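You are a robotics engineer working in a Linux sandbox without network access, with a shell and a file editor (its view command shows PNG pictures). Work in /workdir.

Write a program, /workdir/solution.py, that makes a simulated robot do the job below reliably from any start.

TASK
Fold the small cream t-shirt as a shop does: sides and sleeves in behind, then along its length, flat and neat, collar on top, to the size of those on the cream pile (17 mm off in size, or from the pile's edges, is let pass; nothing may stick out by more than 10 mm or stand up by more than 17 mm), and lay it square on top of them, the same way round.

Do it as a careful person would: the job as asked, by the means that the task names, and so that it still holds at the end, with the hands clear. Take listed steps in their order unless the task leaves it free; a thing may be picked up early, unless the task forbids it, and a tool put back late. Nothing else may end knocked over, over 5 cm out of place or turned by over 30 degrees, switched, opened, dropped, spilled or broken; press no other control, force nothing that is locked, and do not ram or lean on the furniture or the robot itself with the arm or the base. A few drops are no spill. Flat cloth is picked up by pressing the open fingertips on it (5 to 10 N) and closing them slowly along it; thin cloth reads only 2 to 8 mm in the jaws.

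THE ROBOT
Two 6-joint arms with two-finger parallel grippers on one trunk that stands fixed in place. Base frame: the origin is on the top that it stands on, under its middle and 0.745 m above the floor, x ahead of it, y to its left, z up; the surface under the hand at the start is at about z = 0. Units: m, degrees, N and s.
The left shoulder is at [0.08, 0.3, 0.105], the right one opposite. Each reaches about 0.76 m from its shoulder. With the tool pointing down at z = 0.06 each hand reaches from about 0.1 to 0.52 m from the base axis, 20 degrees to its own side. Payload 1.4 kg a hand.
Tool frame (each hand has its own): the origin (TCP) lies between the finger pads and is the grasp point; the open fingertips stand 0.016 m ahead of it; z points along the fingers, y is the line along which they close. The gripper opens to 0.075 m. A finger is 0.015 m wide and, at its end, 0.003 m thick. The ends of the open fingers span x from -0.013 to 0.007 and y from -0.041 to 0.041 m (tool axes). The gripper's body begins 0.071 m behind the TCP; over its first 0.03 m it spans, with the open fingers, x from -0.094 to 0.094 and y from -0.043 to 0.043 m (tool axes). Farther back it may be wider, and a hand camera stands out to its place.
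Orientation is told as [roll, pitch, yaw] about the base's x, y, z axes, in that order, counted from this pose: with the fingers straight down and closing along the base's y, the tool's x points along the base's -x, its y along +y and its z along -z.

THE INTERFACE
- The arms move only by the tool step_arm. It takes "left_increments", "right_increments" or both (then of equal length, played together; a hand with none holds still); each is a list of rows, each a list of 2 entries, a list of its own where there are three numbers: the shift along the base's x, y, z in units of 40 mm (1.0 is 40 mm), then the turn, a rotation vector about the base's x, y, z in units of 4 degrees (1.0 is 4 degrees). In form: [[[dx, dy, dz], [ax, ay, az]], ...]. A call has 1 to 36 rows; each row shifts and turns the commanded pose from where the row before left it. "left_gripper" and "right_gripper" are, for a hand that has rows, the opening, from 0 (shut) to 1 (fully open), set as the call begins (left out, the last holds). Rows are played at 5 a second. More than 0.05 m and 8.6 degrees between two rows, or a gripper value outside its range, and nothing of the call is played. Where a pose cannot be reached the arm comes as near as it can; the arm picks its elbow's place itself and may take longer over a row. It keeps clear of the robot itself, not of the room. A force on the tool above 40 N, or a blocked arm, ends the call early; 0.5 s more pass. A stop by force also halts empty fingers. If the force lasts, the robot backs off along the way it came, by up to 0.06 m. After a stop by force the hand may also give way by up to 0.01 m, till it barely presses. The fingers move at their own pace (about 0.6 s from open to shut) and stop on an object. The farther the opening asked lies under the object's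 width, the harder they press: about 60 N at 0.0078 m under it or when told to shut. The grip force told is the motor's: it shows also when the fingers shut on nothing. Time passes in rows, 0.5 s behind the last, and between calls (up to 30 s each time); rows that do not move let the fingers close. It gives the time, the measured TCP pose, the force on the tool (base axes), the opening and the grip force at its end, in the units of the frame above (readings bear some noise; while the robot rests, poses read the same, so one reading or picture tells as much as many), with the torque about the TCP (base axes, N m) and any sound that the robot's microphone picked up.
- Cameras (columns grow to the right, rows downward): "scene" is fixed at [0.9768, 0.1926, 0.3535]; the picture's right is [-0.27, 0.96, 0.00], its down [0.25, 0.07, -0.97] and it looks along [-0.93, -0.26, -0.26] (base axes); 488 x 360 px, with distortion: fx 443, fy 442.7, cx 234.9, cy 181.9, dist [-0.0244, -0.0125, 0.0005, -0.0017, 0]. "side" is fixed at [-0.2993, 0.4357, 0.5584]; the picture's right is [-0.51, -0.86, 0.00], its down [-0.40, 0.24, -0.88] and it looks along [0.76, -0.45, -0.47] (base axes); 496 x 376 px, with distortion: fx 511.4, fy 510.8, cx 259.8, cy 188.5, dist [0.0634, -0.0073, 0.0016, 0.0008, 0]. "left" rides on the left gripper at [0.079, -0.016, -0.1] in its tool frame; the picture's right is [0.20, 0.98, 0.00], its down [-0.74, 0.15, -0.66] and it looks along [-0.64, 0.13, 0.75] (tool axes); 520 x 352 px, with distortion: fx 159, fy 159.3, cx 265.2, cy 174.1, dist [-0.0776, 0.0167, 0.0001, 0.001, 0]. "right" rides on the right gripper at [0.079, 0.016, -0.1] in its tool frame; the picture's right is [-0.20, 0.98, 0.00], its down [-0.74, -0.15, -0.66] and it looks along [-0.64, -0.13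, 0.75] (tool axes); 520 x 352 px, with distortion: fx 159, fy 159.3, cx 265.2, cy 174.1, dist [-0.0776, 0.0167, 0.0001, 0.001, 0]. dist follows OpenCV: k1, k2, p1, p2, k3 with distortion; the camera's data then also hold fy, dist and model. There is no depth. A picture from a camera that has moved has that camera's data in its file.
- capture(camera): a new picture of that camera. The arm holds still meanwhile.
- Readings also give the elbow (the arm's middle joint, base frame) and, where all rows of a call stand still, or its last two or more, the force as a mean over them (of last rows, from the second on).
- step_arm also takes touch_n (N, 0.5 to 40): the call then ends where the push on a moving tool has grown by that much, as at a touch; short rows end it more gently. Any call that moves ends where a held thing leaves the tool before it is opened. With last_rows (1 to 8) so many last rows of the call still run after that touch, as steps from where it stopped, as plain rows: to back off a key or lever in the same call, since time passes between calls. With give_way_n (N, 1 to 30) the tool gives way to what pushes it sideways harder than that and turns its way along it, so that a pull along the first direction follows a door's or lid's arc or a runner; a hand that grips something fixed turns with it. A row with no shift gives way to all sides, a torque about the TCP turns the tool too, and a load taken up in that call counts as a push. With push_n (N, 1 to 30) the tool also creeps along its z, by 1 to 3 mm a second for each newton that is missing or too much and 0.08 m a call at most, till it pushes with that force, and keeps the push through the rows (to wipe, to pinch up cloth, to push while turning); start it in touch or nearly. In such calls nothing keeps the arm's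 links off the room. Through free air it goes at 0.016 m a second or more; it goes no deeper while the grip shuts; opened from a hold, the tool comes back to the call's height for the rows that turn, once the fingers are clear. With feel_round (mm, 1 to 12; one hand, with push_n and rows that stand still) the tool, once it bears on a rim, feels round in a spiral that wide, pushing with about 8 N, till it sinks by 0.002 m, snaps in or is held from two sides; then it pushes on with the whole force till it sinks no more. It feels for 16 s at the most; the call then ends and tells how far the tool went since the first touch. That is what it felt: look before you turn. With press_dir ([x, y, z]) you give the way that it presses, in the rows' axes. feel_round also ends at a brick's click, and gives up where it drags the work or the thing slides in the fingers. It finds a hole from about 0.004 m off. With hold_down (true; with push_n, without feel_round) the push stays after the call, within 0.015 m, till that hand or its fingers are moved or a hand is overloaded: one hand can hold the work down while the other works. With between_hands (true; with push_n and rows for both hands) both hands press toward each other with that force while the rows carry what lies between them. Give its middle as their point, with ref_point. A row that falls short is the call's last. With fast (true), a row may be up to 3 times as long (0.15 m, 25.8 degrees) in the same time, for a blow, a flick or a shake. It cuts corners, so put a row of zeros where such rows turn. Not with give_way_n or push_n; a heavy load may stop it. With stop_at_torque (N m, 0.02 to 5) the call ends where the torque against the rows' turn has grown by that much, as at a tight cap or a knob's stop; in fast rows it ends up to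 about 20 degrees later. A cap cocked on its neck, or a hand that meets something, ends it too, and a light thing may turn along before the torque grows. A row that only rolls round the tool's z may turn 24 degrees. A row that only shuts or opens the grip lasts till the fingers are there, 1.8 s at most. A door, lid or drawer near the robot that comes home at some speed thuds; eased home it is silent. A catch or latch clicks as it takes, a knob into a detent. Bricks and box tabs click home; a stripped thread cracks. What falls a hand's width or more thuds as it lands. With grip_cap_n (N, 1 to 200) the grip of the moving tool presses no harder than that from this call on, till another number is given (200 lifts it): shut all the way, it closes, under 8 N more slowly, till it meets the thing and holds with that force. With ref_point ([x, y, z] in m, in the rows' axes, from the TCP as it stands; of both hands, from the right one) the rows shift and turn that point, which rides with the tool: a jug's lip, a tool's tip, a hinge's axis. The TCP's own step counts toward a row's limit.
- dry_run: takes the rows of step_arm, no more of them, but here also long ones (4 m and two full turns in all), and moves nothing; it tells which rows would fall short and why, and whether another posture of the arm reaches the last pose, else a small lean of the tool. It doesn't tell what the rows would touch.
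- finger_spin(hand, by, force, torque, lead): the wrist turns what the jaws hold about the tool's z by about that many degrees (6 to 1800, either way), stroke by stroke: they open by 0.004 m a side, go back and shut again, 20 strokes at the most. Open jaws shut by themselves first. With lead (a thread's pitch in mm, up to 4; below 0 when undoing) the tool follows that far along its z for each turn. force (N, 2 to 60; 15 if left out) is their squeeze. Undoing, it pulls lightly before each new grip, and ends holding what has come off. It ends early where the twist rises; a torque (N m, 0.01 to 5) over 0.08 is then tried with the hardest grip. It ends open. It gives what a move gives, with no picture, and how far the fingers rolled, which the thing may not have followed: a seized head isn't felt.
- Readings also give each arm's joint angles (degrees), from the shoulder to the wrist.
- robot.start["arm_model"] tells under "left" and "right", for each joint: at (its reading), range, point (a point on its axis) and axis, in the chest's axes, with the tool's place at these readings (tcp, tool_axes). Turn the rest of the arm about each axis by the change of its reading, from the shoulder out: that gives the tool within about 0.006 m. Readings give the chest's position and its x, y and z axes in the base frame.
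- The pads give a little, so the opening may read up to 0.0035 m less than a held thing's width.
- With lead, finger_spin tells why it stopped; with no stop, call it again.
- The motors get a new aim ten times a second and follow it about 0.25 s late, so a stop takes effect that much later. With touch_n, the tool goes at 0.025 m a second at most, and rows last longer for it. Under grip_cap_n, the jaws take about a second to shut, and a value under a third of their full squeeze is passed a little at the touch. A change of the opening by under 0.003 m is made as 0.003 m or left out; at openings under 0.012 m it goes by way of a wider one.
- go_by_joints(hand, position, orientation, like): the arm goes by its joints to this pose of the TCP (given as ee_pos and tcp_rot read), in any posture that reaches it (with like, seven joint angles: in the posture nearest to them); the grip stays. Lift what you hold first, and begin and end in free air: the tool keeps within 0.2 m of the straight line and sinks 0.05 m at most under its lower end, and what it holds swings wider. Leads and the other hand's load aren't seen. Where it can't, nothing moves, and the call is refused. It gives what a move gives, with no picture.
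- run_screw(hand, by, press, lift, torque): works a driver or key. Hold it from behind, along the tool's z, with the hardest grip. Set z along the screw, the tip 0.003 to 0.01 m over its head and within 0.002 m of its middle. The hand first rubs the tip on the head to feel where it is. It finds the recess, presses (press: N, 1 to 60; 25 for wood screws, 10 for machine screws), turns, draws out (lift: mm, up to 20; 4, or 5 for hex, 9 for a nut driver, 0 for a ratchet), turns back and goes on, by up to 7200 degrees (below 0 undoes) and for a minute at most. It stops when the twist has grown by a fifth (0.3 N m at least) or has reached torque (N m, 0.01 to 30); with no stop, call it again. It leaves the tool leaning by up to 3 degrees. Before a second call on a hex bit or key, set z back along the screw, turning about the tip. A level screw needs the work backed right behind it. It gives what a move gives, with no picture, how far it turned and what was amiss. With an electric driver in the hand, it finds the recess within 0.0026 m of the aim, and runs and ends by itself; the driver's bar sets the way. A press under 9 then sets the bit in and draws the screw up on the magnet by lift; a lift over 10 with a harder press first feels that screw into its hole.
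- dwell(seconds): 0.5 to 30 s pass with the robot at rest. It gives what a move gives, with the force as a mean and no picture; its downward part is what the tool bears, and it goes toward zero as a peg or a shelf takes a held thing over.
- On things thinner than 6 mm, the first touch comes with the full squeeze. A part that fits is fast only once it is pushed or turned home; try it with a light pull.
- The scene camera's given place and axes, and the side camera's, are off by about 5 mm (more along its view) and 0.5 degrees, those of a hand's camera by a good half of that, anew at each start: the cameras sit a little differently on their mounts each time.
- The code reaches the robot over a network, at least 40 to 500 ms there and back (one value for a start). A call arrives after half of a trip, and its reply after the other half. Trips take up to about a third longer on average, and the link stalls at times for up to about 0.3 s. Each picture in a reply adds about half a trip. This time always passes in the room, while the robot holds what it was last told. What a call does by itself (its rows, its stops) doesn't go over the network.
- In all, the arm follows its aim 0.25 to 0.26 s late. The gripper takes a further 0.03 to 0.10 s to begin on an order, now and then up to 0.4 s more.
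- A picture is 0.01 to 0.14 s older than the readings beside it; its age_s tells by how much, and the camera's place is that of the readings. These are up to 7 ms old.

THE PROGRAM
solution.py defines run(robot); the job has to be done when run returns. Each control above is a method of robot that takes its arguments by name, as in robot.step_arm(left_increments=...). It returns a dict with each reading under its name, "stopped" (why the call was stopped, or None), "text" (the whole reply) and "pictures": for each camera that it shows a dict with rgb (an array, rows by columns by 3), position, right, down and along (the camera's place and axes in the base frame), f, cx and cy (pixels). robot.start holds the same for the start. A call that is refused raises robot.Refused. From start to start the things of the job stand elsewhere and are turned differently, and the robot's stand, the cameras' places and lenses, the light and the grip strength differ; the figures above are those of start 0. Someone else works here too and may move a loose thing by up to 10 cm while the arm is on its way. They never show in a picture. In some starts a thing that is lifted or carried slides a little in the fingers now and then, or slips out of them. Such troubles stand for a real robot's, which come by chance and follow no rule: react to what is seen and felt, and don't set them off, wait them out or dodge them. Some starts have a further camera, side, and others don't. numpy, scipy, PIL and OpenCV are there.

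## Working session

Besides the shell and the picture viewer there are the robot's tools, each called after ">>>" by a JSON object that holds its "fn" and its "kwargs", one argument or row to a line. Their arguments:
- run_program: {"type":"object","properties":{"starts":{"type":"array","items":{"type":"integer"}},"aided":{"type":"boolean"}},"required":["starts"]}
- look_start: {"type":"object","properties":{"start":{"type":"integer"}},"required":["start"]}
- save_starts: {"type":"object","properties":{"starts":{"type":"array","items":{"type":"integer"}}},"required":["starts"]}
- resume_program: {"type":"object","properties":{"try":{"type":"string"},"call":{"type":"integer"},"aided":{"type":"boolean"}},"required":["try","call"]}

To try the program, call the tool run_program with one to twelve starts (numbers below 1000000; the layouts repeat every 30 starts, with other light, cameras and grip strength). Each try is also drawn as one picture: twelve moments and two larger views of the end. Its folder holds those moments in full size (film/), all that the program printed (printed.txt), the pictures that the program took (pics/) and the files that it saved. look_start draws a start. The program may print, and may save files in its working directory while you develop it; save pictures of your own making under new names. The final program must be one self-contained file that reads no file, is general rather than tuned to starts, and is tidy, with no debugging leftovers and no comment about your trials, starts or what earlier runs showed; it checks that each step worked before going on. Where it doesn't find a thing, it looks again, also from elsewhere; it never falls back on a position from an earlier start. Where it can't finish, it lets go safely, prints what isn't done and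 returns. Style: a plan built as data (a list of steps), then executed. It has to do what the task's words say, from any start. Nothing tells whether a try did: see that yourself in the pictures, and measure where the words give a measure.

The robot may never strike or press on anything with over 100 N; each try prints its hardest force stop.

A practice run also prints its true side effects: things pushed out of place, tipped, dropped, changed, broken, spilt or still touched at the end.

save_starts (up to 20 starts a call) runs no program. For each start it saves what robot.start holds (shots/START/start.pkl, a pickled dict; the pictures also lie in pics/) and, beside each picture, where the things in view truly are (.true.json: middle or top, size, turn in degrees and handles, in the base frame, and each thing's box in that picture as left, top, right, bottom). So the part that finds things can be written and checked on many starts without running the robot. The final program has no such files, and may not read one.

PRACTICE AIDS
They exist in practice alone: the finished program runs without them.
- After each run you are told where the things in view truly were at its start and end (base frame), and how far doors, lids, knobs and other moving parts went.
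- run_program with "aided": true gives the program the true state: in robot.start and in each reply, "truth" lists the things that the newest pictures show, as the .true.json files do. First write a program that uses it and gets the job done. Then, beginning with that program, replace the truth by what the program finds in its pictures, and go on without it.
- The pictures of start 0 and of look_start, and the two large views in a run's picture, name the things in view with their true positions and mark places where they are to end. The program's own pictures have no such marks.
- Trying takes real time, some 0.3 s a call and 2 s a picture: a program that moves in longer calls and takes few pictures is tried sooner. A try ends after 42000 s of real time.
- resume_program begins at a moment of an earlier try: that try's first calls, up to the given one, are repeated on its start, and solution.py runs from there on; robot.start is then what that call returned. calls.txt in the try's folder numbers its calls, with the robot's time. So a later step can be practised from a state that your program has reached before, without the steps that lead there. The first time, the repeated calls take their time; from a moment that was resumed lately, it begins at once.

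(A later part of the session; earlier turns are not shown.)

View /workdir/v/a.png

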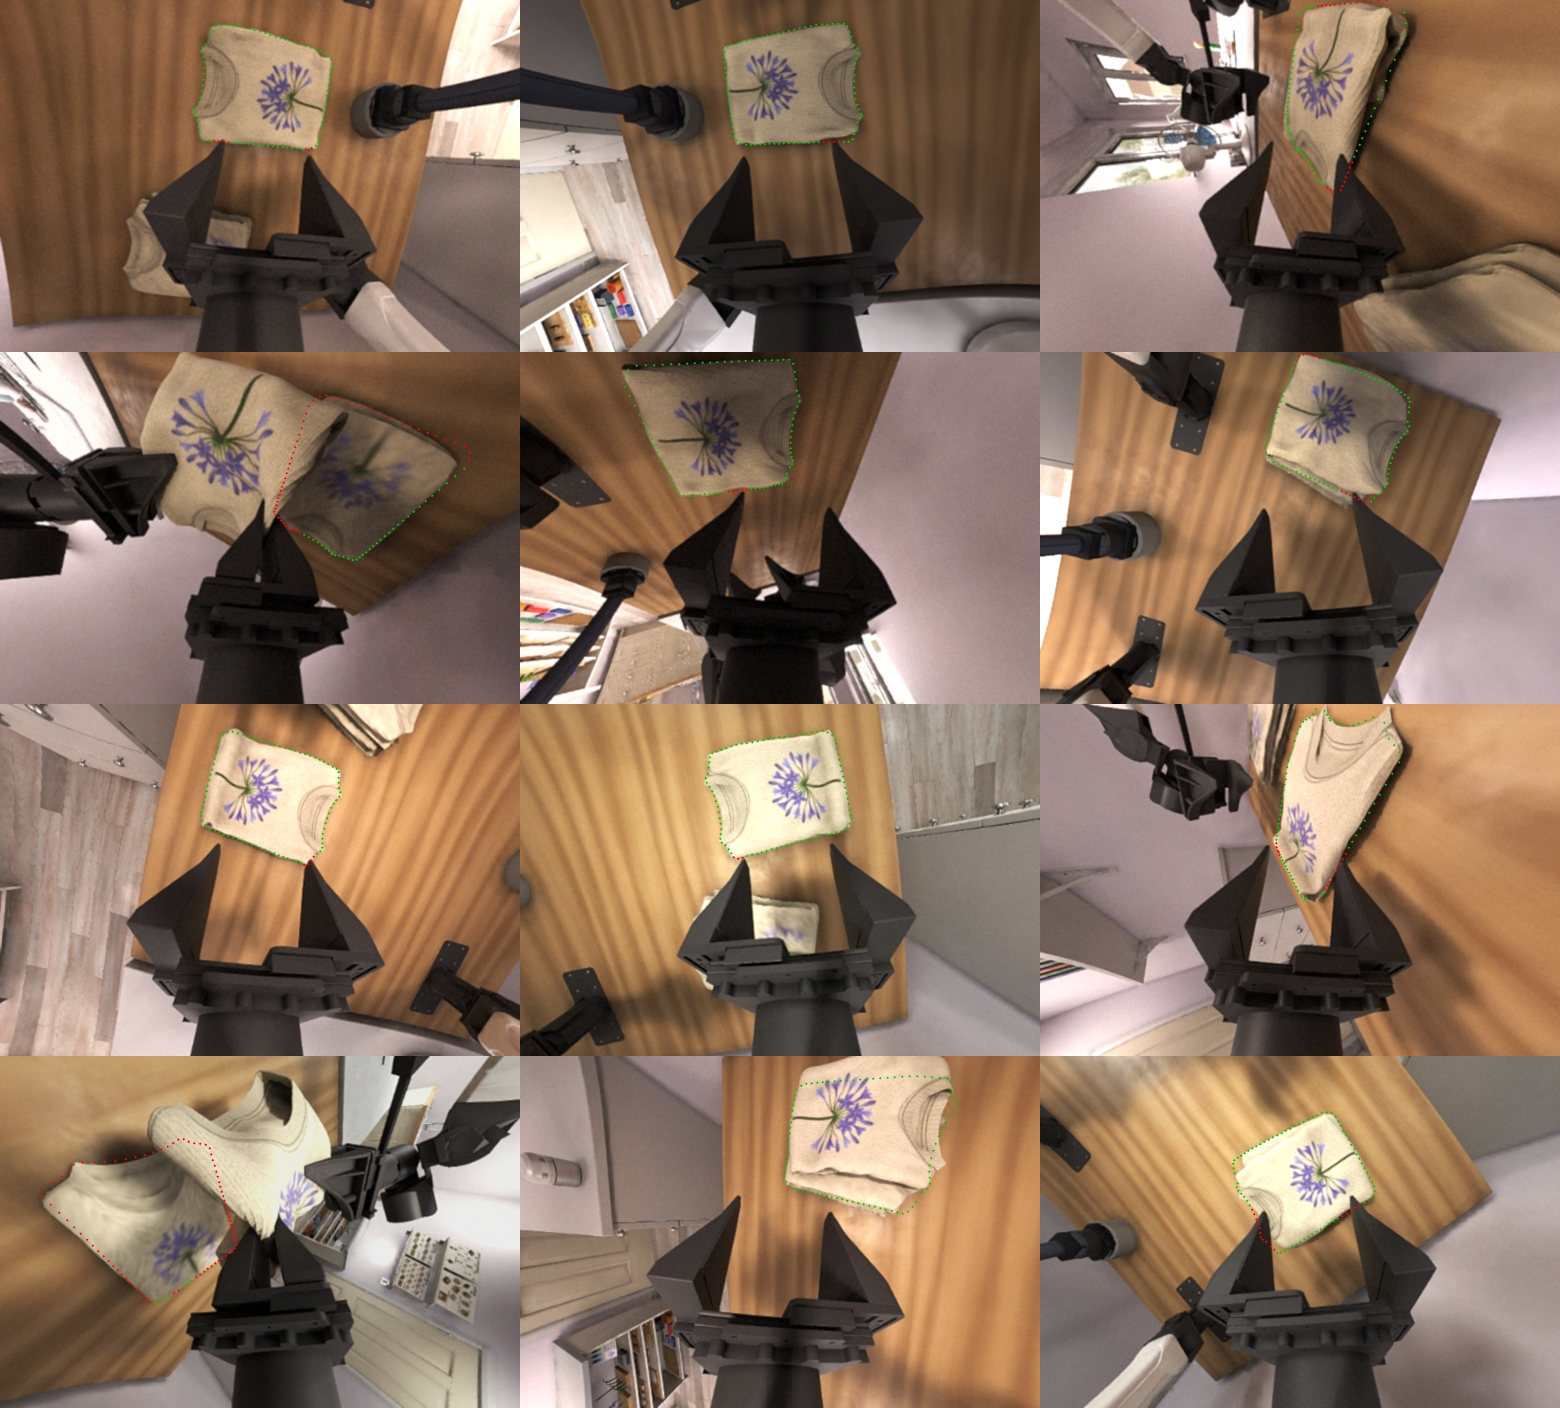

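```bash
cd /workdir && wc -l src/*.py && cat build.sh exp.sh && cat src/p3.py
```

```text
   94 src/dev.py
   20 src/exp1.py
   23 src/exp2.py
   43 src/exp2b.py
   12 src/exp3.py
   12 src/exp4.py
   11 src/exp5.py
   34 src/exp6.py
    1 src/none.py
  290 src/p1.py
  516 src/p2.py
  680 src/p3.py
    1 src/vary.py
 1737 total
#!/bin/bash
cd /workdir/src
if [ "$1" = final ]; then cat p1.py p2.py p3.py > ../solution.py; else cat p1.py p2.py p3.py dev.py vary.py > ../solution.py; fi
python -c "import ast;ast.parse(open('/workdir/solution.py').read())"
#!/bin/bash
# exp.sh expfile 'python lines'
cd /workdir/src; { cat p1.py p2.py p3.py dev.py vary.py $1; echo "$2"; } > ../solution.py; python -c "import ast;ast.parse(open('/workdir/solution.py').read())"


# -------------------------------------------------------------------- motion

class Rig:
    """Moves the arms along joint paths, always onward from where they are read to be."""

    TRAIL = np.radians([0.3, 0.8, 0.95, 0.75, 0.6, 0.55])
    ROW_TIME, MOST_ROWS = 0.2, 36
    ROW_UNITS, LONGEST_ROW = np.array([0.04, np.radians(4)]), np.array([0.048, np.radians(8.3)])

    def __init__(self, robot):
        self.robot = robot
        self.arms = [Arm(robot.start, side) for side in SIDES]
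        self.trailing = np.zeros((2, 6))
        self.read(robot.start)
        self.mounts, self.lens_shifts = {}, {side: [] for side in SIDES}
        for side, (tcp, tool) in zip(SIDES, self.poses):
            picture = robot.start["pictures"].get(side) or robot.capture(camera=side)["pictures"][side]
            axes = np.column_stack([picture[name] for name in ("right", "down", "along")])
            self.mounts[side] = tool.T @ (picture["position"] - tcp), tool.T @ axes

    def read(self, reply):
        self.reply = reply
        self.poses = [(np.array(reply[side + "_ee_pos"]),
                       Rotation.from_euler("xyz", reply[side + "_tcp_rot"], degrees=True).as_matrix() @ TOOL_DOWN)
                      for side in SIDES]
        self.q = np.array([arm.angles_for(*pose, np.radians(reply[side + "_joint angles"])[Arm.JOINTS])
                           for side, arm, pose in zip(SIDES, self.arms, self.poses)])
        self.gaps = np.array([reply[side + "_finger_gap"] for side in SIDES])

    def play(self, rows, opening=None, **options):
        """Play {side: rows of (shift in m, turn in rad)}; opening is the gap in m. False if it was cut short."""
        steps = np.array(list(rows.values()), float)
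        parts = (np.linalg.norm(steps, axis=-1) / self.LONGEST_ROW).max((0, 2)).astype(int) + 1
        steps = np.repeat(steps / parts[:, None, None], parts, 1) / self.ROW_UNITS[:, None]
        for first in range(0, steps.shape[1], self.MOST_ROWS):
            call = dict(options)
            for side, own in zip(rows, steps):
                call[side + "_increments"] = own[first:first + self.MOST_ROWS].tolist()
                if opening is not None:
                    call[side + "_gripper"] = min(1.0, opening / FULL_GAP)
            self.read(self.robot.step_arm(**call))
            if self.reply["stopped"] or "out of reach" in self.reply["text"]:
                return False
        return True

    def hold(self, count, sides=SIDES, **options):
        return self.play({side: np.zeros((count, 2, 3)) for side in sides}, **options)

    def rise(self, height, sides=SIDES):
        """Straight up, which also takes back the depth that a push has left in the command."""
        before = self.q
        self.play({side: [[height / 3 * UP, np.zeros(3)]] * 3 for side in sides})
        self.trailing = np.where(np.abs(self.q - before) > 0.002, np.sign(self.q - before), self.trailing)

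    def follow(self, path, speed=0.2, settle=0, **options):
        """Go through the postures of path, easing in and out and leading each joint by its friction."""
        path = np.concatenate([[self.q], path])
        tcps = np.stack([arm.chain(path[:, k])[0] for k, arm in enumerate(self.arms)], 1)
        times = np.maximum(np.linalg.norm(np.diff(tcps, axis=0), axis=-1).max(1) / speed,
                           np.abs(np.diff(path, axis=0)).max((1, 2)) / 0.6)
        times = np.r_[0, np.cumsum(times + 1e-3)]
        pace = np.convolve(np.ones(int(np.ceil(times[-1] / self.ROW_TIME))), [1, 1])
        moments = np.r_[0, np.cumsum(pace) / pace.sum() * times[-1], [times[-1]] * settle]
        postures = np.apply_along_axis(lambda angles: np.interp(moments, times, angles), 0, path)
        commands = [postures[0] + self.TRAIL * self.trailing]
        for posture, change in zip(postures[1:], np.diff(postures, axis=0)):
            self.trailing = np.clip(self.trailing + change / 0.002, -1, 1)
            commands.append(posture + self.TRAIL * self.trailing)
        rows = {}
        for k, (side, arm) in enumerate(zip(SIDES, self.arms)):
            tcp, tool = arm.chain(np.array(commands)[:, k])[:2]
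            rows[side] = np.stack([np.diff(tcp, axis=0), turn_between(tool[:-1], tool[1:])], 1)
        return self.play(rows, **options)

    def miss(self, posture):
        """How far the hands are from where that posture would have them."""
        return max(np.linalg.norm(arm.chain(q)[0] - pose[0]) for arm, q, pose in zip(self.arms, posture, self.poses))

    def view(self, side):
        k = SIDES.index(side)
        picture = self.robot.capture(camera=side)["pictures"][side]
        offset, axes = self.mounts[side]
        tool = np.column_stack([picture[name] for name in ("right", "down", "along")]) @ axes.T
        tool = Rotation.from_matrix(tool).as_matrix()
        tcp = picture["position"] - tool @ offset
        view = View(picture, side, self.arms[k].angles_for(tcp, tool, self.q[k]), tcp, tool, self.gaps[k])
        shift = view.lens_shift() if view.gap > 0.02 else None
        if shift is not None:
            self.lens_shifts[side].append(shift)
        if self.lens_shifts[side]:
            view.read_place += tool @ np.median(self.lens_shifts[side], 0)
        other = self.arms[1 - k]
        view.obstacles = np.column_stack([other.balls(other.chain(self.q[1 - k])), Arm.RADII])
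        return view


# --------------------------------------------------------------------- folds

# A place to hold, the line of the fold through it, the way out over the folded edge, and the fingers' point there.
Spot = namedtuple("Spot", "place ridge outward point", defaults=[FINGERTIP])
# A stretch of a fold's way that is gone in one call: so many waypoints, how fast, and how nearly it must end.
Leg = namedtuple("Leg", "count speed tolerance", defaults=[np.inf])


class Fold:
    """What the two-handed moves have in common."""

    # The fingers' gap before they take hold, the least gap with all layers in it, and the gap to which they let go.
    OPENING, THINNEST, RELEASE = 0.045, 0.0015, 0.028
    # The fingers' way off the cloth: back along themselves, outward and up.
    RETREAT = ((0.03, 0.008, 0.004), (0.04, 0.008, 0.04))
    # How far the pressing fingers slide inward before they close.
    slide = 0.0


class Pinch(Fold):
    """A fold that begins by pinching the cloth up from above."""

    TWIST, UPRIGHT = 0.3, 0.6

    def whole_way(self, height=0.0):
        """The waypoints, from the open fingers at that height over the spots."""
        spots = self.spots()
        down = {side: grip_goal(spot.place + height * UP, *spot[1:], slack=0.0007, level=0.015, square=0.12,
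                                upright=self.UPRIGHT) for side, spot in spots.items()}
        return [down] + self.waypoints(spots)


class SideFold(Pinch):
    """Folds one side of the shirt in behind, one hand near the collar and one near the hem."""

    ALONG, LIFTS = (0.04, 0.405), (0.175, 0.12)
    # For the first fold and the second. The strip narrows toward the hem, which spreads again as it is turned under.
    ACROSS = ((0.091, 0.08), (0.092, 0.08))
    LEAN, SLIDE, BOW, COLLAR_AT, MOST_SHIFT = 30, 0.0195, 0.14, 0.64, 0.1
    LEGS = (Leg(2, 0.12, 0.02), Leg(1, 0.1), Leg(2, 0.1, 0.007))

    def __init__(self, shirt, side, hands, edge=None):
        """hands are those for the collar and the hem; edge is a line (y at x = 0.4, slope) to draw the fold to."""
        self.shirt, self.side, self.hands, self.edge = shirt, side, hands, edge
        self.slide, self.bow = (self.SLIDE, self.BOW) if shirt.folded else (0.0, 0.0)

    def spots(self):
        shirt = self.shirt
        places = shirt.warp(np.column_stack([self.side * np.array(self.ACROSS[len(shirt.folded)]), self.ALONG]), 0.003)
        return {hand: Spot(place, shirt.along, self.side * shirt.across) for hand, place in zip(self.hands, places)}

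    def ends(self, spots):
        """Where the pinched places come to lie, leaving room for the folds to come."""
        if self.edge is None:
            shift = np.clip(self.COLLAR_AT - self.shirt.values[0], 0, self.MOST_SHIFT) * (self.shirt.along[0] < 0)
            return {hand: spot._replace(place=spot.place - shift * spot.ridge) for hand, spot in spots.items()}
        places = np.array([spots[hand].place for hand in self.hands])
        middle, (_, ridge, outward, _) = places.mean(0), spots[self.hands[0]]
        y, slope = self.edge
        distance = max(0.0, (y + slope * (middle[0] - 0.4) - middle[1]) / outward[1])
        swing = turn(UP * np.clip(np.arctan(slope) - np.arctan(ridge[1] / ridge[0]), -2 * distance, 2 * distance))
        return {hand: Spot(middle + distance * outward + swing @ (place - middle), swing @ ridge, swing @ outward,
                           spots[hand].point)
                for hand, place in zip(self.hands, places)}

    def waypoints(self, spots):
        """Up and inward till the side hangs, then down and outward over it."""
        def raised(up, inward, **options):
            shifts = [lift * (up * UP - inward * spots[hand].outward) for hand, lift in zip(self.hands, self.LIFTS)]
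            return {hand: grip_goal(spots[hand].place + shift, *spots[hand][1:], **options)
                    for hand, shift in zip(self.hands, shifts)}

        ends = self.ends(spots)
        return [raised(0.5, 0.5 - 2 * self.bow, slack=0.006),
                raised(1.0, 1.0 - self.bow / 2, slack=0.004),
                raised(0.55, 0.55 - self.bow / 2, slack=0.004),
                raised(0.12, 0.12, slack=0.003, lean=self.LEAN / 2),
                {hand: grip_goal(spot.place + 0.012 * UP, *spot[1:], self.LEAN) for hand, spot in ends.items()}]


class CrossFold(Pinch):
    """A fold across the strip, the two hands side by side."""

    THINNEST, TWIST, UPRIGHT = 0.0038, 0.05, 0.25
    INSET, STRETCH, APART = 0.027, 0.003, 0.012
    # How far from the neck the hands pinch, and their way: distance toward the hem, height, lean and slack.
    LINE, WAY = 0.0, ()

    def __init__(self, shirt):
        self.shirt = shirt

    def spots(self):
        shirt = self.shirt
        collar, middle, hem = (shirt.midway(along) + 0.008 * UP for along in (0.02, self.LINE, Shirt.LENGTH - 0.02))
        way = unit(hem - collar)
        half = (shirt.edge(1, self.LINE) + shirt.edge(-1, self.LINE)) / 2 - self.INSET
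        ridge = np.cross(UP, way) * np.sign(way[0])
        return {side: Spot(middle + sign * half * ridge, ridge, way) for side, sign in zip(SIDES, (1, -1))}

    def waypoints(self, spots):
        left, right = spots["left"], spots["right"]
        start, half = (left.place + right.place) / 2 * [1, 1, 0], np.linalg.norm(left.place - right.place) / 2
        return [{side: grip_goal(start + way * left.outward + height * UP + sign * (half + self.STRETCH) * left.ridge,
                                 *spots[side][1:], lean, slack) for side, sign in zip(SIDES, (1, -1))}
                for way, height, lean, slack in self.WAY]

    def shift(self, spots):
        """How far the fold draws the collar along."""
        return (self.WAY[-1][0] + 0.015) * spots["left"].outward


class HemTuck(CrossFold):
    """Turns the hem in behind, lifting so little that the collar half stays flat on the table."""

    LINE, OPENING = 0.34, 0.052
    WAY = ((-0.035, 0.05, 10, 0.005), (-0.07, 0.098, 30, 0.003), (-0.057, 0.07, 30, 0.003),
           (-0.022, 0.06, 30, 0.003), (0.015, 0.045, 30, 0.003), (0.044, 0.022, 30, 0.002))
    LEGS = (Leg(1, 0.08), Leg(1, 0.08), Leg(1, 0.08), Leg(3, 0.08, 0.007))


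class HalfFold(CrossFold):
    """Draws the middle of the strip on over the tucked hem, so that the fold rolls up to the fingers."""

    LINE, OPENING = 0.215, 0.047
    WAY = ((0.02, 0.055, 0, 0.005), (0.07, 0.1, 0, 0.004), (0.115, 0.11, 0, 0.004),
           (0.162, 0.1, 0, 0.004), (0.205, 0.06, 10, 0.003), (0.235, 0.02, 25, 0.002))
    LEGS = (Leg(1, 0.08), Leg(3, 0.08), Leg(2, 0.08, 0.007))


class Transfer(Fold):
    """Carries the folded shirt by its sides, a finger slid under each, and lays it on the pile."""

    OPENING, RELEASE, TWIST = 0.06, 0.024, 0.5
    RETREAT = ((0.03, 0.014, -0.004), (0.045, 0.024, 0.035))
    # Where the hands hold, from the packet's middle, how deep, and how they lean to get under it and to carry it.
    LINE, BITE, SCOOP_LEAN, CARRY_LEAN = -0.002, 0.022, 64, 42
    LIFT = ((0.055, 0.006), (0.13, 0.01))
    # The way down on to the pile, collar first: distance still to go, height, slack, the collar's tilt up, and lean.
    SWEEP = ((0.055, 0.125, 0.012, 15, 42), (0.055, 0.098, 0.008, 15, 42), (0.035, 0.072, 0.005, 15, 42),
             (0.01, 0.052, 0.003, 15, 42), (-0.004, 0.04, 0.002, 15, 42), (0.0, 0.02, 0.0015, 0, 55))
    LEGS_THERE = (Leg(2, 0.1), Leg(1, 0.1))
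    LEGS_DOWN = (Leg(1, 0.1, 0.008), Leg(2, 0.08), Leg(2, 0.06, 0.004), Leg(1, 0.05))

    def __init__(self, packet, pile):
        self.packet, self.pile = packet, pile

    def spots(self):
        packet = self.packet
        left = packet.across * np.sign(packet.along[0])
        middle, half = packet.lay([0, self.LINE], 0.0), packet.half_width(self.LINE)
        return {side: Spot(middle + sign * half * left, packet.along, sign * left,
                           FINGERTIP + sign * (self.OPENING / 2 + 0.003) * TOOL_Y)
                for side, sign in zip(SIDES, (1, -1))}

    def beside(self, distance, height):
        """The lower fingertips so far outside the edges."""
        return {side: grip_goal(spot.place + distance * spot.outward + height * UP, *spot[1:], self.SCOOP_LEAN,
                                slack=0.001, level=0.03, square=0.07, upright=0.07)
                for side, spot in self.spots().items()}

    def whole_way(self):
        held = {side: Spot(spot.place - self.BITE * spot.outward, *spot[1:3]) for side, spot in self.spots().items()}
        return [self.beside(-self.BITE, 0.0)] + self.waypoints(held)

    def waypoints(self, spots):
        """Up, over to a place beside the pile from which one hand sees it, and down on to it."""
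        def stage(middle, slack, swing, tilt=0, lean=self.CARRY_LEAN):
            flat = turn(swing * UP)
            tilted = flat @ turn(np.radians(tilt) * packet.across)
            return {side: grip_goal(middle + flat @ (place - pivot) * [1, 1, 0], tilted @ ridge, flat @ outward, point,
< truncated lines 291-423 >
            rest = fold.BITE + ((self.tips(lower) - edges) * outward).sum(1, keepdims=True)
            if rest.max() < 0.004:
                break
            aim = aim - rest * outward
            self.press(self.GLIDE, dict(zip(SIDES, -rest * outward)), int(rest.max() / 0.006) + 1)
        # The lower fingers are to stay where they are as the grip closes and the arms' strain is let out.
        strain = ((self.tips(lower) - aim) * outward).sum(1, keepdims=True) * outward
        shifts = (self.tips(lower) - self.tips()) * [1, 1, 0.6] + 0.7 * strain
        self.rig.play({side: [[share * shift, np.zeros(3)] for share in (0.4, 0.35, 0.25, 0, 0)]
                       for side, shift in zip(SIDES, shifts)}, opening=0.0)
        held = {side: Spot(tip, tool[:, 0], out)
                for side, tip, (_, tool), out in zip(SIDES, self.tips(), self.poses(), outward)}
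        self.rig.rise(0.02)
        self.way_back = []
        self.check_hold(fold, held)
        return held, postures[1:]

    def check_hold(self, fold, spots):
        if self.rig.gaps.min() < self.EMPTY or "left the tool" in self.rig.reply["text"]:
            self.put_back(fold, spots)
            raise Setback("the cloth did not stay in the fingers")

    def put_back(self, fold, spots):
        """Take the cloth back the way that it came, and let it go."""
        if self.way_back:
            self.rig.follow(self.way_back[::-1], speed=0.1, settle=1)
        self.let_go(fold, spots)

    def carry(self, fold, spots, postures, legs):
        """Go these legs of what is left of the fold's way, the cloth taut between the hands.

        postures are a guess for each waypoint that is left. Returns those that are left afterwards.
        """
        waypoints = fold.waypoints(spots)
        for count, speed, tolerance in legs:
            for berth in self.BERTHS:
                self.planner.wariness = berth
                guess = np.concatenate([[self.rig.q], postures])
                way = self.planner.solve([{}] + waypoints[-len(postures):], guess, fixed=[0], twist=fold.TWIST)[0]
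                self.planner.wariness = 0.0
                arrived = self.rig.follow(way[1:count + 1], speed=speed, settle=1)
                halfway = (way[:count] + way[1:count + 1]) / 2
                passed = count if arrived else np.abs(halfway - self.rig.q).sum((1, 2)).argmin()
                self.way_back += list(way[:passed])
                self.check_hold(fold, spots)
                if arrived and self.rig.miss(way[count]) > tolerance:
                    self.rig.follow([way[count]], speed=speed, settle=1)
                postures, count = way[passed + 1:], count - passed
                if arrived:
                    break
            postures = postures[count:]
        return postures

    def let_go(self, fold, spots):
        """Open a little at these spots and draw the fingers off the cloth, outward and up."""
        self.rig.hold(3, list(spots), opening=fold.RELEASE)
        waypoints = [{} for _ in fold.RETREAT]
        for side, tip, (_, tool) in zip(SIDES, self.tips(), self.poses()):
            aims = [(TOOL_Z, axis, tool[:, 2] @ axis, 0.15) for axis in np.eye(3)] + [(TOOL_Y, tool[:, 0], 0.0, 0.1)]
            for waypoint, (back, out, rise) in zip(waypoints, fold.RETREAT):
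                shift = rise * UP + out * spots[side].outward - back * tool[:, 2] if side in spots else 0.0
                waypoint[side] = Goal(FINGERTIP, tip + shift, 0.003, aims)
        self.rig.follow(self.planner.solve(waypoints, np.array([self.rig.q] * len(waypoints)))[0], speed=0.08)

    def give_up(self):
        """Set down whatever is held, open, and draw up clear."""
        holding = self.rig.gaps < 0.015
        if holding.any():
            drop = max(self.tips()[holding, 2].min() - 0.02, 0.001)
            self.rig.play({side: [[-drop / 8 * UP, np.zeros(3)]] * 8 for side in SIDES}, touch_n=5.0)
        self.rig.hold(4, opening=0.04)
        self.rig.rise(np.clip(0.15 - self.tips()[:, 2].min(), 0.003, 0.13))


# ----------------------------------------------------------------------- job

class Job:
    """The steps of the job."""

    # Where the cameras look from at each try: ahead, height, and two pairs of places to the side.
    VANTAGES = ((0.34, 0.33, ((0.3, -0.08), (0.08, -0.3))),
                (0.42, 0.3, ((0.34, -0.02), (0.02, -0.34))),
                (0.27, 0.36, ((0.24, -0.14), (0.14, -0.24))))
    # The line to which the first fold is drawn, so that both hands reach the second.
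    EDGE, SLOPE = 0.05, -0.15
    LET_PASS = 0.017

    def __init__(self, robot):
        self.hands = Hands(robot)
        self.world, self.planner = self.hands.world, self.hands.planner
        self.shirt, self.packet, self.pile = self.world.things
        self.work = self.shirt
        self.room = 0.0
        self.flaws = []

    def near_and_far(self):
        """The hand on the pile's side, and the other."""
        return SIDES[::1 if self.pile.values[1] > 0 else -1]

    def keep_clear_of_pile(self):
        """The pile is an obstacle, and on its side the room goes on only as far as the table was seen to."""
        reach = max(self.room, Planner.ROOM, np.abs(self.pile.outline()[:, 1]).max() + 0.04)
        self.planner.pile = self.pile
        self.planner.bounds = [-Planner.ROOM, reach] if self.pile.values[1] > 0 else [-reach, Planner.ROOM]

    def expect(self, thing, values, spread):
        """Tell the estimate anew what the first of the thing's values should be."""
        self.world.forget(self.world.slots[thing][:len(values)], values, spread)

    def survey(self):
        hands, work, pile = self.hands, self.work, self.pile
        for ahead, height, pairs in self.VANTAGES:
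            views = []
            for pair in pairs:
                views += hands.look_from({side: look_goal(np.array([ahead, y, 0.0]), height, TOOL_X)
                                          for side, y in zip(SIDES, pair)})
            self.expect(work, search(work, views), Shirt.SPREAD[:3])
            hands.fit(views, [work])
            self.expect(pile, search(pile, views, avoid=work.lay(work.PRINT, 0.0)), Pile.SPREAD[:3])
            self.keep_clear_of_pile()
            near, far = self.near_and_far()
            views = dict(zip(SIDES, hands.look_from({near: look_goal(pile.lay([0, 0], 0.0), 0.27, pile.across),
                                                     far: look_goal(work.lay(work.PRINT, 0.0), 0.22, work.across)})))
            if hands.fit(views.values(), [work, pile]).all():
                if not work.found:
                    self.shirt.print_image = self.shirt.print_in(views[far])
                work.found = pile.found = True
                self.room = room_beyond(pile, views[near])
                self.keep_clear_of_pile()
                return
        raise Failed("the shirt or the pile was not found as it should lie")

    def look_over_work(self):
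        """Look at the shirt from both sides, and see that it lies as it should. Returns the views."""
        work = self.work
        left = 0.1 * work.across * np.sign(work.across[1])
        views = self.hands.look_from({side: look_goal(work.middle, 0.29, work.along, sign * left)
                                      for side, sign in zip(SIDES, (1, -1))})
        if not self.hands.fit(views, [work])[0]:
            raise Setback("the shirt does not lie as it should")
        return views

    def fold_side(self, next_to_pile):
        hands, shirt, toward = self.hands, self.shirt, np.sign(self.pile.values[1])
        side = int(np.sign(shirt.across[1]) * toward) if next_to_pile else -shirt.folded[0]
        edge = (toward * min(self.EDGE, np.abs(self.pile.outline()[:, 1]).min() - 0.07), toward * self.SLOPE)
        folds = [SideFold(shirt, side, order, edge if next_to_pile else None) for order in (SIDES, SIDES[::-1])]
        plans = [(*self.planner.best(fold.whole_way(), fold.TWIST), fold) for fold in folds]
        postures, _, fold = min(plans, key=lambda plan: plan[1])
        pressed, held, postures = hands.pinch(fold, postures)
        hands.carry(fold, held, postures, fold.LEGS)
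        ends = fold.ends(held)
        hands.let_go(fold, ends)
        self.expect_side_fold(fold, pressed, ends)

    def expect_side_fold(self, fold, pressed, ends):
        """The edge should run through the places that were pressed, and these should lie where they were let go."""
        shirt = self.shirt
        flat = shirt.own(np.array([pressed[hand].place for hand in fold.hands]))
        places = [ends[hand].place + (fold.OPENING / 2 - 0.003) * ends[hand].outward for hand in fold.hands]
        way, own_way = places[1] - places[0], flat[1] - flat[0]
        angle = np.arctan2(way[1], way[0]) - np.arctan2(own_way[0], own_way[1])
        origin = places[0] - shirt.lay(flat[0], 0.0, (0.0, 0.0, angle))
        shirt.folded.append(fold.side)
        values = np.r_[origin[:2], angle, 0, 0, 0, 0.003 * len(shirt.folded), shirt.values[7:]]
        line = np.polyfit(flat[:, 1], fold.side * flat[:, 0], 1)
        values[Shirt.EDGE[fold.side]] = *np.polyval(line, [0, Shirt.LENGTH]), 0.0
        self.expect(shirt, values, [0.015, 0.015, 0.04, 0.006, 0.015, 0.04, 0.003, *[0.008, 0.008, 0.005] * 2, 0.003])
        shirt.retrace()

    def fold_across(self, fold):
        """Make a fold across the strip. Returns how far it drew the collar along."""
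        self.planner.apart = fold.APART
        _, held, postures = self.hands.pinch(fold, self.planner.best(fold.whole_way(), fold.TWIST)[0])
        self.hands.carry(fold, held, postures, fold.LEGS)
        self.hands.let_go(fold, held)
        return fold.shift(held)

    def tuck_hem(self):
        shirt = self.shirt
        shift = self.fold_across(HemTuck(shirt))
        self.expect(shirt, np.r_[shirt.values[:2] + shift[:2], shirt.values[2:]],
                    [0.015, 0.015, 0.04, 0.005, 0.015, 0.02, 0.004, *[0.004, 0.004, 0.003] * 2, 0.004])
        shirt.extent = HemTuck.LINE - 0.03
        shirt.retrace()

    def check_hem(self):
        """Where the hem would lie if it had not gone under, the table's warmer colour must show."""
        shirt, views = self.shirt, self.look_over_work()
        patch = np.array(list(itertools.product(np.linspace(-0.04, 0.04, 5), np.linspace(-0.01, 0.01, 3))))
        steps = np.array([view.from_above(view.warmth, shirt.warp(patch + [0, Shirt.LENGTH - 0.04], 0.0))
                          - view.from_above(view.warmth, shirt.warp(patch + [0, shirt.extent - 0.04], 0.02))
                          for view in views])
        if (steps < 0.1).sum() > (steps > 0.1).sum():
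            raise Setback("the hem did not go under", steps_back=1)

    def fold_in_half(self):
        shirt = self.shirt
        shift = self.fold_across(HalfFold(shirt))
        middle, way = shirt.midway(-Packet.PATTERN[0, 1]) + shift, shirt.midway(HalfFold.LINE) - shirt.midway(0.02)
        self.expect(self.packet, np.r_[middle[:2], np.arctan2(way[1], way[0]), np.zeros(8)], Packet.SPREAD)
        self.work = self.packet
        self.work.found = True

    def check_size(self):
        self.look_over_work()
        size = np.ptp(self.packet.shape(), axis=0)
        if np.abs(size - [Pile.WIDTH, Pile.LENGTH]).max() > self.LET_PASS:
            self.flaws.append("the shirt came out %.0f by %.0f mm, not the size of the others" % tuple(1000 * size))

    def lay_on_pile(self):
        hands, pile, fold = self.hands, self.pile, Transfer(self.packet, self.pile)
        postures = self.planner.best(fold.whole_way(), fold.TWIST, spins=[0])[0]
        # A look from the very postures in which the shirt will be laid down shows where the hands truly are there.
        for posture in postures[-5:-3]:
            hands.travel(posture, opening=FULL_GAP)
            if not hands.look(pile):
                raise Setback("the pile is not where it was")
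        held, postures = hands.scoop(fold, postures)
        postures = hands.carry(fold, held, postures, fold.LEGS_THERE)
        if not self.pile_in_place():
            hands.put_back(fold, held)
            raise Setback("the pile is not where it was")
        hands.carry(fold, held, postures, fold.LEGS_DOWN)
        near, far = self.near_and_far()
        beyond = pile.across * np.sign(pile.across[1] * pile.values[1])
        for side, outward in ((far, -beyond), (near, beyond)):
            hands.let_go(fold, {side: held[side]._replace(outward=outward)})
        self.expect(self.packet, np.r_[pile.values[:3], pile.top, self.packet.values[4:]], Packet.SPREAD)

    def pile_in_place(self):
        """Look past the shirt that hangs between the hands. False if the pile's outline is plainly not there."""
        view = self.hands.rig.view(self.near_and_far()[0])
        middle = self.hands.tips().mean(0) - 0.03 * UP
        balls = [np.r_[middle + along * self.pile.along, 0.09] for along in (-0.05, 0.05)]
        view.obstacles = np.vstack([view.obstacles, balls])
        return not self.world.observe(view, [self.pile], learn=False)[0] < 0.3

    def check_place(self):
        self.look_over_work()
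        edges = self.pile.own(self.packet.outline())
        off = np.abs(np.array([edges.max(0), -edges.min(0)]) - [Pile.WIDTH / 2, Pile.LENGTH / 2]).max()
        if off > self.LET_PASS:
            self.flaws.append("the shirt lies %.0f mm off the pile's edges" % (1000 * off))


Step = namedtuple("Step", "name action arguments", defaults=[{}])

PLAN = [
    Step("find the shirt and the pile", Job.survey),
    Step("fold the side next to the pile in behind", Job.fold_side, {"next_to_pile": True}),
    Step("check the first side", Job.look_over_work),
    Step("fold the other side in behind", Job.fold_side, {"next_to_pile": False}),
    Step("check the second side", Job.look_over_work),
    Step("turn the hem in behind", Job.tuck_hem),
    Step("check the hem", Job.check_hem),
    Step("fold the shirt in half along its length", Job.fold_in_half),
    Step("check its size", Job.check_size),
    Step("lay it on the pile", Job.lay_on_pile),
    Step("check how it lies", Job.check_place),
]
MOST_SETBACKS = 4


def run(robot):
    job, index, setbacks, lost = Job(robot), 0, 0, False
    while index < len(PLAN):
        try:
            if lost:
                job.survey()
            PLAN[index].action(job, **PLAN[index].arguments)
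            index, lost = index + 1, False
        except (Failed, robot.Refused) as trouble:
            if not isinstance(trouble, Setback) or setbacks == MOST_SETBACKS:
                job.hands.give_up()
                print("Stopped: %s. Not done: %s." % (trouble, "; ".join(step.name for step in PLAN[index:])))
                return
            index, setbacks, lost = index - trouble.steps_back, setbacks + 1, True
    print("Not done as asked: %s." % "; ".join(job.flaws) if job.flaws else "The shirt lies folded on the pile.")
```

```bash
cd /workdir && sed -n 250,405p src/p3.py
```

```text
                           FINGERTIP + sign * (self.OPENING / 2 + 0.003) * TOOL_Y)
                for side, sign in zip(SIDES, (1, -1))}

    def beside(self, distance, height):
        """The lower fingertips so far outside the edges."""
        return {side: grip_goal(spot.place + distance * spot.outward + height * UP, *spot[1:], self.SCOOP_LEAN,
                                slack=0.001, level=0.03, square=0.07, upright=0.07)
                for side, spot in self.spots().items()}

    def whole_way(self):
        held = {side: Spot(spot.place - self.BITE * spot.outward, *spot[1:3]) for side, spot in self.spots().items()}
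        return [self.beside(-self.BITE, 0.0)] + self.waypoints(held)

    def waypoints(self, spots):
        """Up, over to a place beside the pile from which one hand sees it, and down on to it."""
        def stage(middle, slack, swing, tilt=0, lean=self.CARRY_LEAN):
            flat = turn(swing * UP)
            tilted = flat @ turn(np.radians(tilt) * packet.across)
            return {side: grip_goal(middle + flat @ (place - pivot) * [1, 1, 0], tilted @ ridge, flat @ outward, point,
                                    lean, slack, level=0.35, square=0.1, upright=0.1, up=tilted @ UP)
                    for side, (place, ridge, outward, point) in spots.items()}

        packet, pile = self.packet, self.pile
        pivot = packet.lay([0, 0], 0.0)
        swing = np.arctan2(np.cross(packet.along, pile.along)[2], packet.along @ pile.along)
        lookout = pile.lay([0, 0], pile.top + 0.13) - [0.04, 0.1 * np.sign(pile.values[1]), 0.0]
        return [*(stage(pivot + height * UP, slack, 0.0) for height, slack in self.LIFT),
                stage(lookout, np.array([0.02, 0.02, 0.006]), swing),
                *(stage(pile.lay([0, rest], pile.top + height), slack, swing, tilt, lean)
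                  for rest, height, slack, tilt, lean in self.SWEEP)]


# --------------------------------------------------------------------- hands

class Hands:
    """What the two hands can do: go, look, take hold of the cloth, carry it and let it go."""

    PRESSES, GLIDE, EMPTY = (7.0, 10.0), 3.0, 0.001
    BERTHS = (0.0, 0.01, 0.02)

    def __init__(self, robot):
        self.rig = Rig(robot)
        self.world = World(self.rig.arms)
        self.planner = Planner(self.rig.arms)
        self.way_back = []

    def poses(self):
        """Where the TCPs truly are, and the tools' axes."""
        return [arm.chain(q)[:2] for arm, q in zip(self.planner.true_arms, self.rig.q)]

    def tips(self, points=(FINGERTIP, FINGERTIP)):
        return np.array([tcp + tool @ point for (tcp, tool), point in zip(self.poses(), points)])

    def travel(self, posture, **options):
        """Through free air to a posture, with a wider berth each time that the way is cut short."""
        for berth in self.BERTHS:
            self.planner.wariness = berth + 0.008
            way = self.planner.transit(self.rig.q, posture, berth / self.BERTHS[-1])
            self.planner.wariness = 0.0
            if self.rig.follow(way, speed=0.22, settle=1, **options):
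                return
        if self.rig.miss(posture) > 0.03:
            raise Setback("the arms found no free way")

    def fit(self, views, things):
        """Fit the views to the things. Returns for each thing whether one of the views matched it."""
        shares = np.array([self.world.observe(view, things) for view in views])
        self.planner.true_arms = [self.world.true_arm(side) for side in SIDES]
        return (np.nan_to_num(shares) >= World.MATCH).any(0)

    def look(self, thing):
        return self.fit([self.rig.view(side) for side in SIDES], [thing])[0]

    def look_from(self, goals):
        self.planner.wariness = 0.01
        self.travel(self.planner.best([goals], near=self.rig.q)[0][0], opening=FULL_GAP)
        return [self.rig.view(side) for side in SIDES]

    def press(self, force, shifts, count, **options):
        """Bear down with that force while each hand in shifts slides by its shift, in count rows."""
        rows = {side: [[shift / count * np.ones(3), np.zeros(3)]] * count for side, shift in shifts.items()}
        self.rig.play(rows, push_n=force, press_dir=[0, 0, -1], **options)

    def touch(self, height):
        """Tell the estimate that the lower fingertip of each hand is at that height."""
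        for side, q, gap in zip(SIDES, self.rig.q, self.rig.gaps):
            corners = np.vstack([TIP_CORNERS + sign * (gap / 2 + 0.003) * TOOL_Y for sign in (1, -1)])
            self.world.touch(side, q, corners, height, 0.001)
        self.planner.true_arms = [self.world.true_arm(side) for side in SIDES]

    def hover(self, fold, postures):
        """Bring the open fingers just over the fold's spots, looking on the way down. Returns the postures."""
        def go(*heights):
            for height in heights:
                postures[:] = self.planner.solve(fold.whole_way(height), postures, twist=fold.TWIST)[0]
                yield postures[0].copy()

        self.travel(*go(0.05), opening=fold.OPENING)
        if not self.look(fold.shirt):
            raise Setback("the shirt is not where it was")
        for heights in ((0.025,), (0.008,), (0.025, 0.008), (0.025, 0.008), (0.025, 0.008)):
            self.rig.follow(list(go(*heights)), speed=0.06, settle=1)
            self.look(fold.shirt)
            spots = fold.spots()
            misses = [abs((tip - spots[side].place) @ spots[side].outward) for side, tip in zip(SIDES, self.tips())]
            if heights[-1] < 0.01 and max(misses) < 0.002:
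                break
        return postures

    def pinch(self, fold, postures):
        """Pinch up the cloth. Returns the spots that were pressed, those now held, and the postures to go on."""
        postures, still = self.hover(fold, postures), dict.fromkeys(SIDES, 0.0)
        self.press(self.PRESSES[0], still, 8)
        if isinstance(fold, SideFold):
            self.touch(0.002)
        self.look(fold.shirt)
        pressed, before = fold.spots(), self.tips()
        for side, (tcp, tool) in zip(SIDES, self.poses()):
            corner = TIP_CORNERS[np.argmin(TIP_CORNERS @ tool[2])]
            place = np.r_[(tcp + tool @ corner)[:2], pressed[side].place[2]]
            pressed[side] = pressed[side]._replace(place=place, point=corner)
        if fold.slide:
            self.press(self.PRESSES[0], {side: -fold.slide * pressed[side].outward for side in SIDES}, 3)
        self.press(self.PRESSES[0], still, 6, opening=0.0)
        thin = {side: 0.0 for side, gap in zip(SIDES, self.rig.gaps) if gap < fold.THINNEST}
        if thin:
            self.press(self.PRESSES[0], thin, 5, opening=fold.OPENING)
            self.press(self.PRESSES[1], thin, 5)
            self.press(self.PRESSES[1], thin, 6, opening=0.0)
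            self.rig.rise(0.007, list(thin))
        self.rig.rise(0.022)
        held = {side: pressed[side]._replace(place=pressed[side].place + shift * [1, 1, 0])
                for side, shift in zip(SIDES, self.tips() - before)}
        self.way_back = []
        self.check_hold(fold, held)
        return pressed, held, postures[1:]

    def scoop(self, fold, postures):
        """Slide a finger under each edge and close. Returns the spots now held, and the postures to go on."""
        def beside(distance, height):
            return self.planner.solve([fold.beside(distance, height)], postures[:1])[0]

        self.travel(beside(0.03, 0.06)[0], opening=fold.OPENING)
        if not self.look(fold.packet):
            raise Setback("the folded shirt is not where it was")
        for height in (0.025, 0.006):
            self.rig.follow(beside(0.022, height), speed=0.06, settle=1)
        self.press(self.GLIDE, dict.fromkeys(SIDES, 0.0), 8)
        self.touch(0.0)
        edges, _, outward, lower = (np.array(field) for field in zip(*fold.spots().values()))
        aim = self.tips(lower)
        for _ in range(3):
            rest = fold.BITE + ((self.tips(lower) - edges) * outward).sum(1, keepdims=True)
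            if rest.max() < 0.004:
                break
            aim = aim - rest * outward
```

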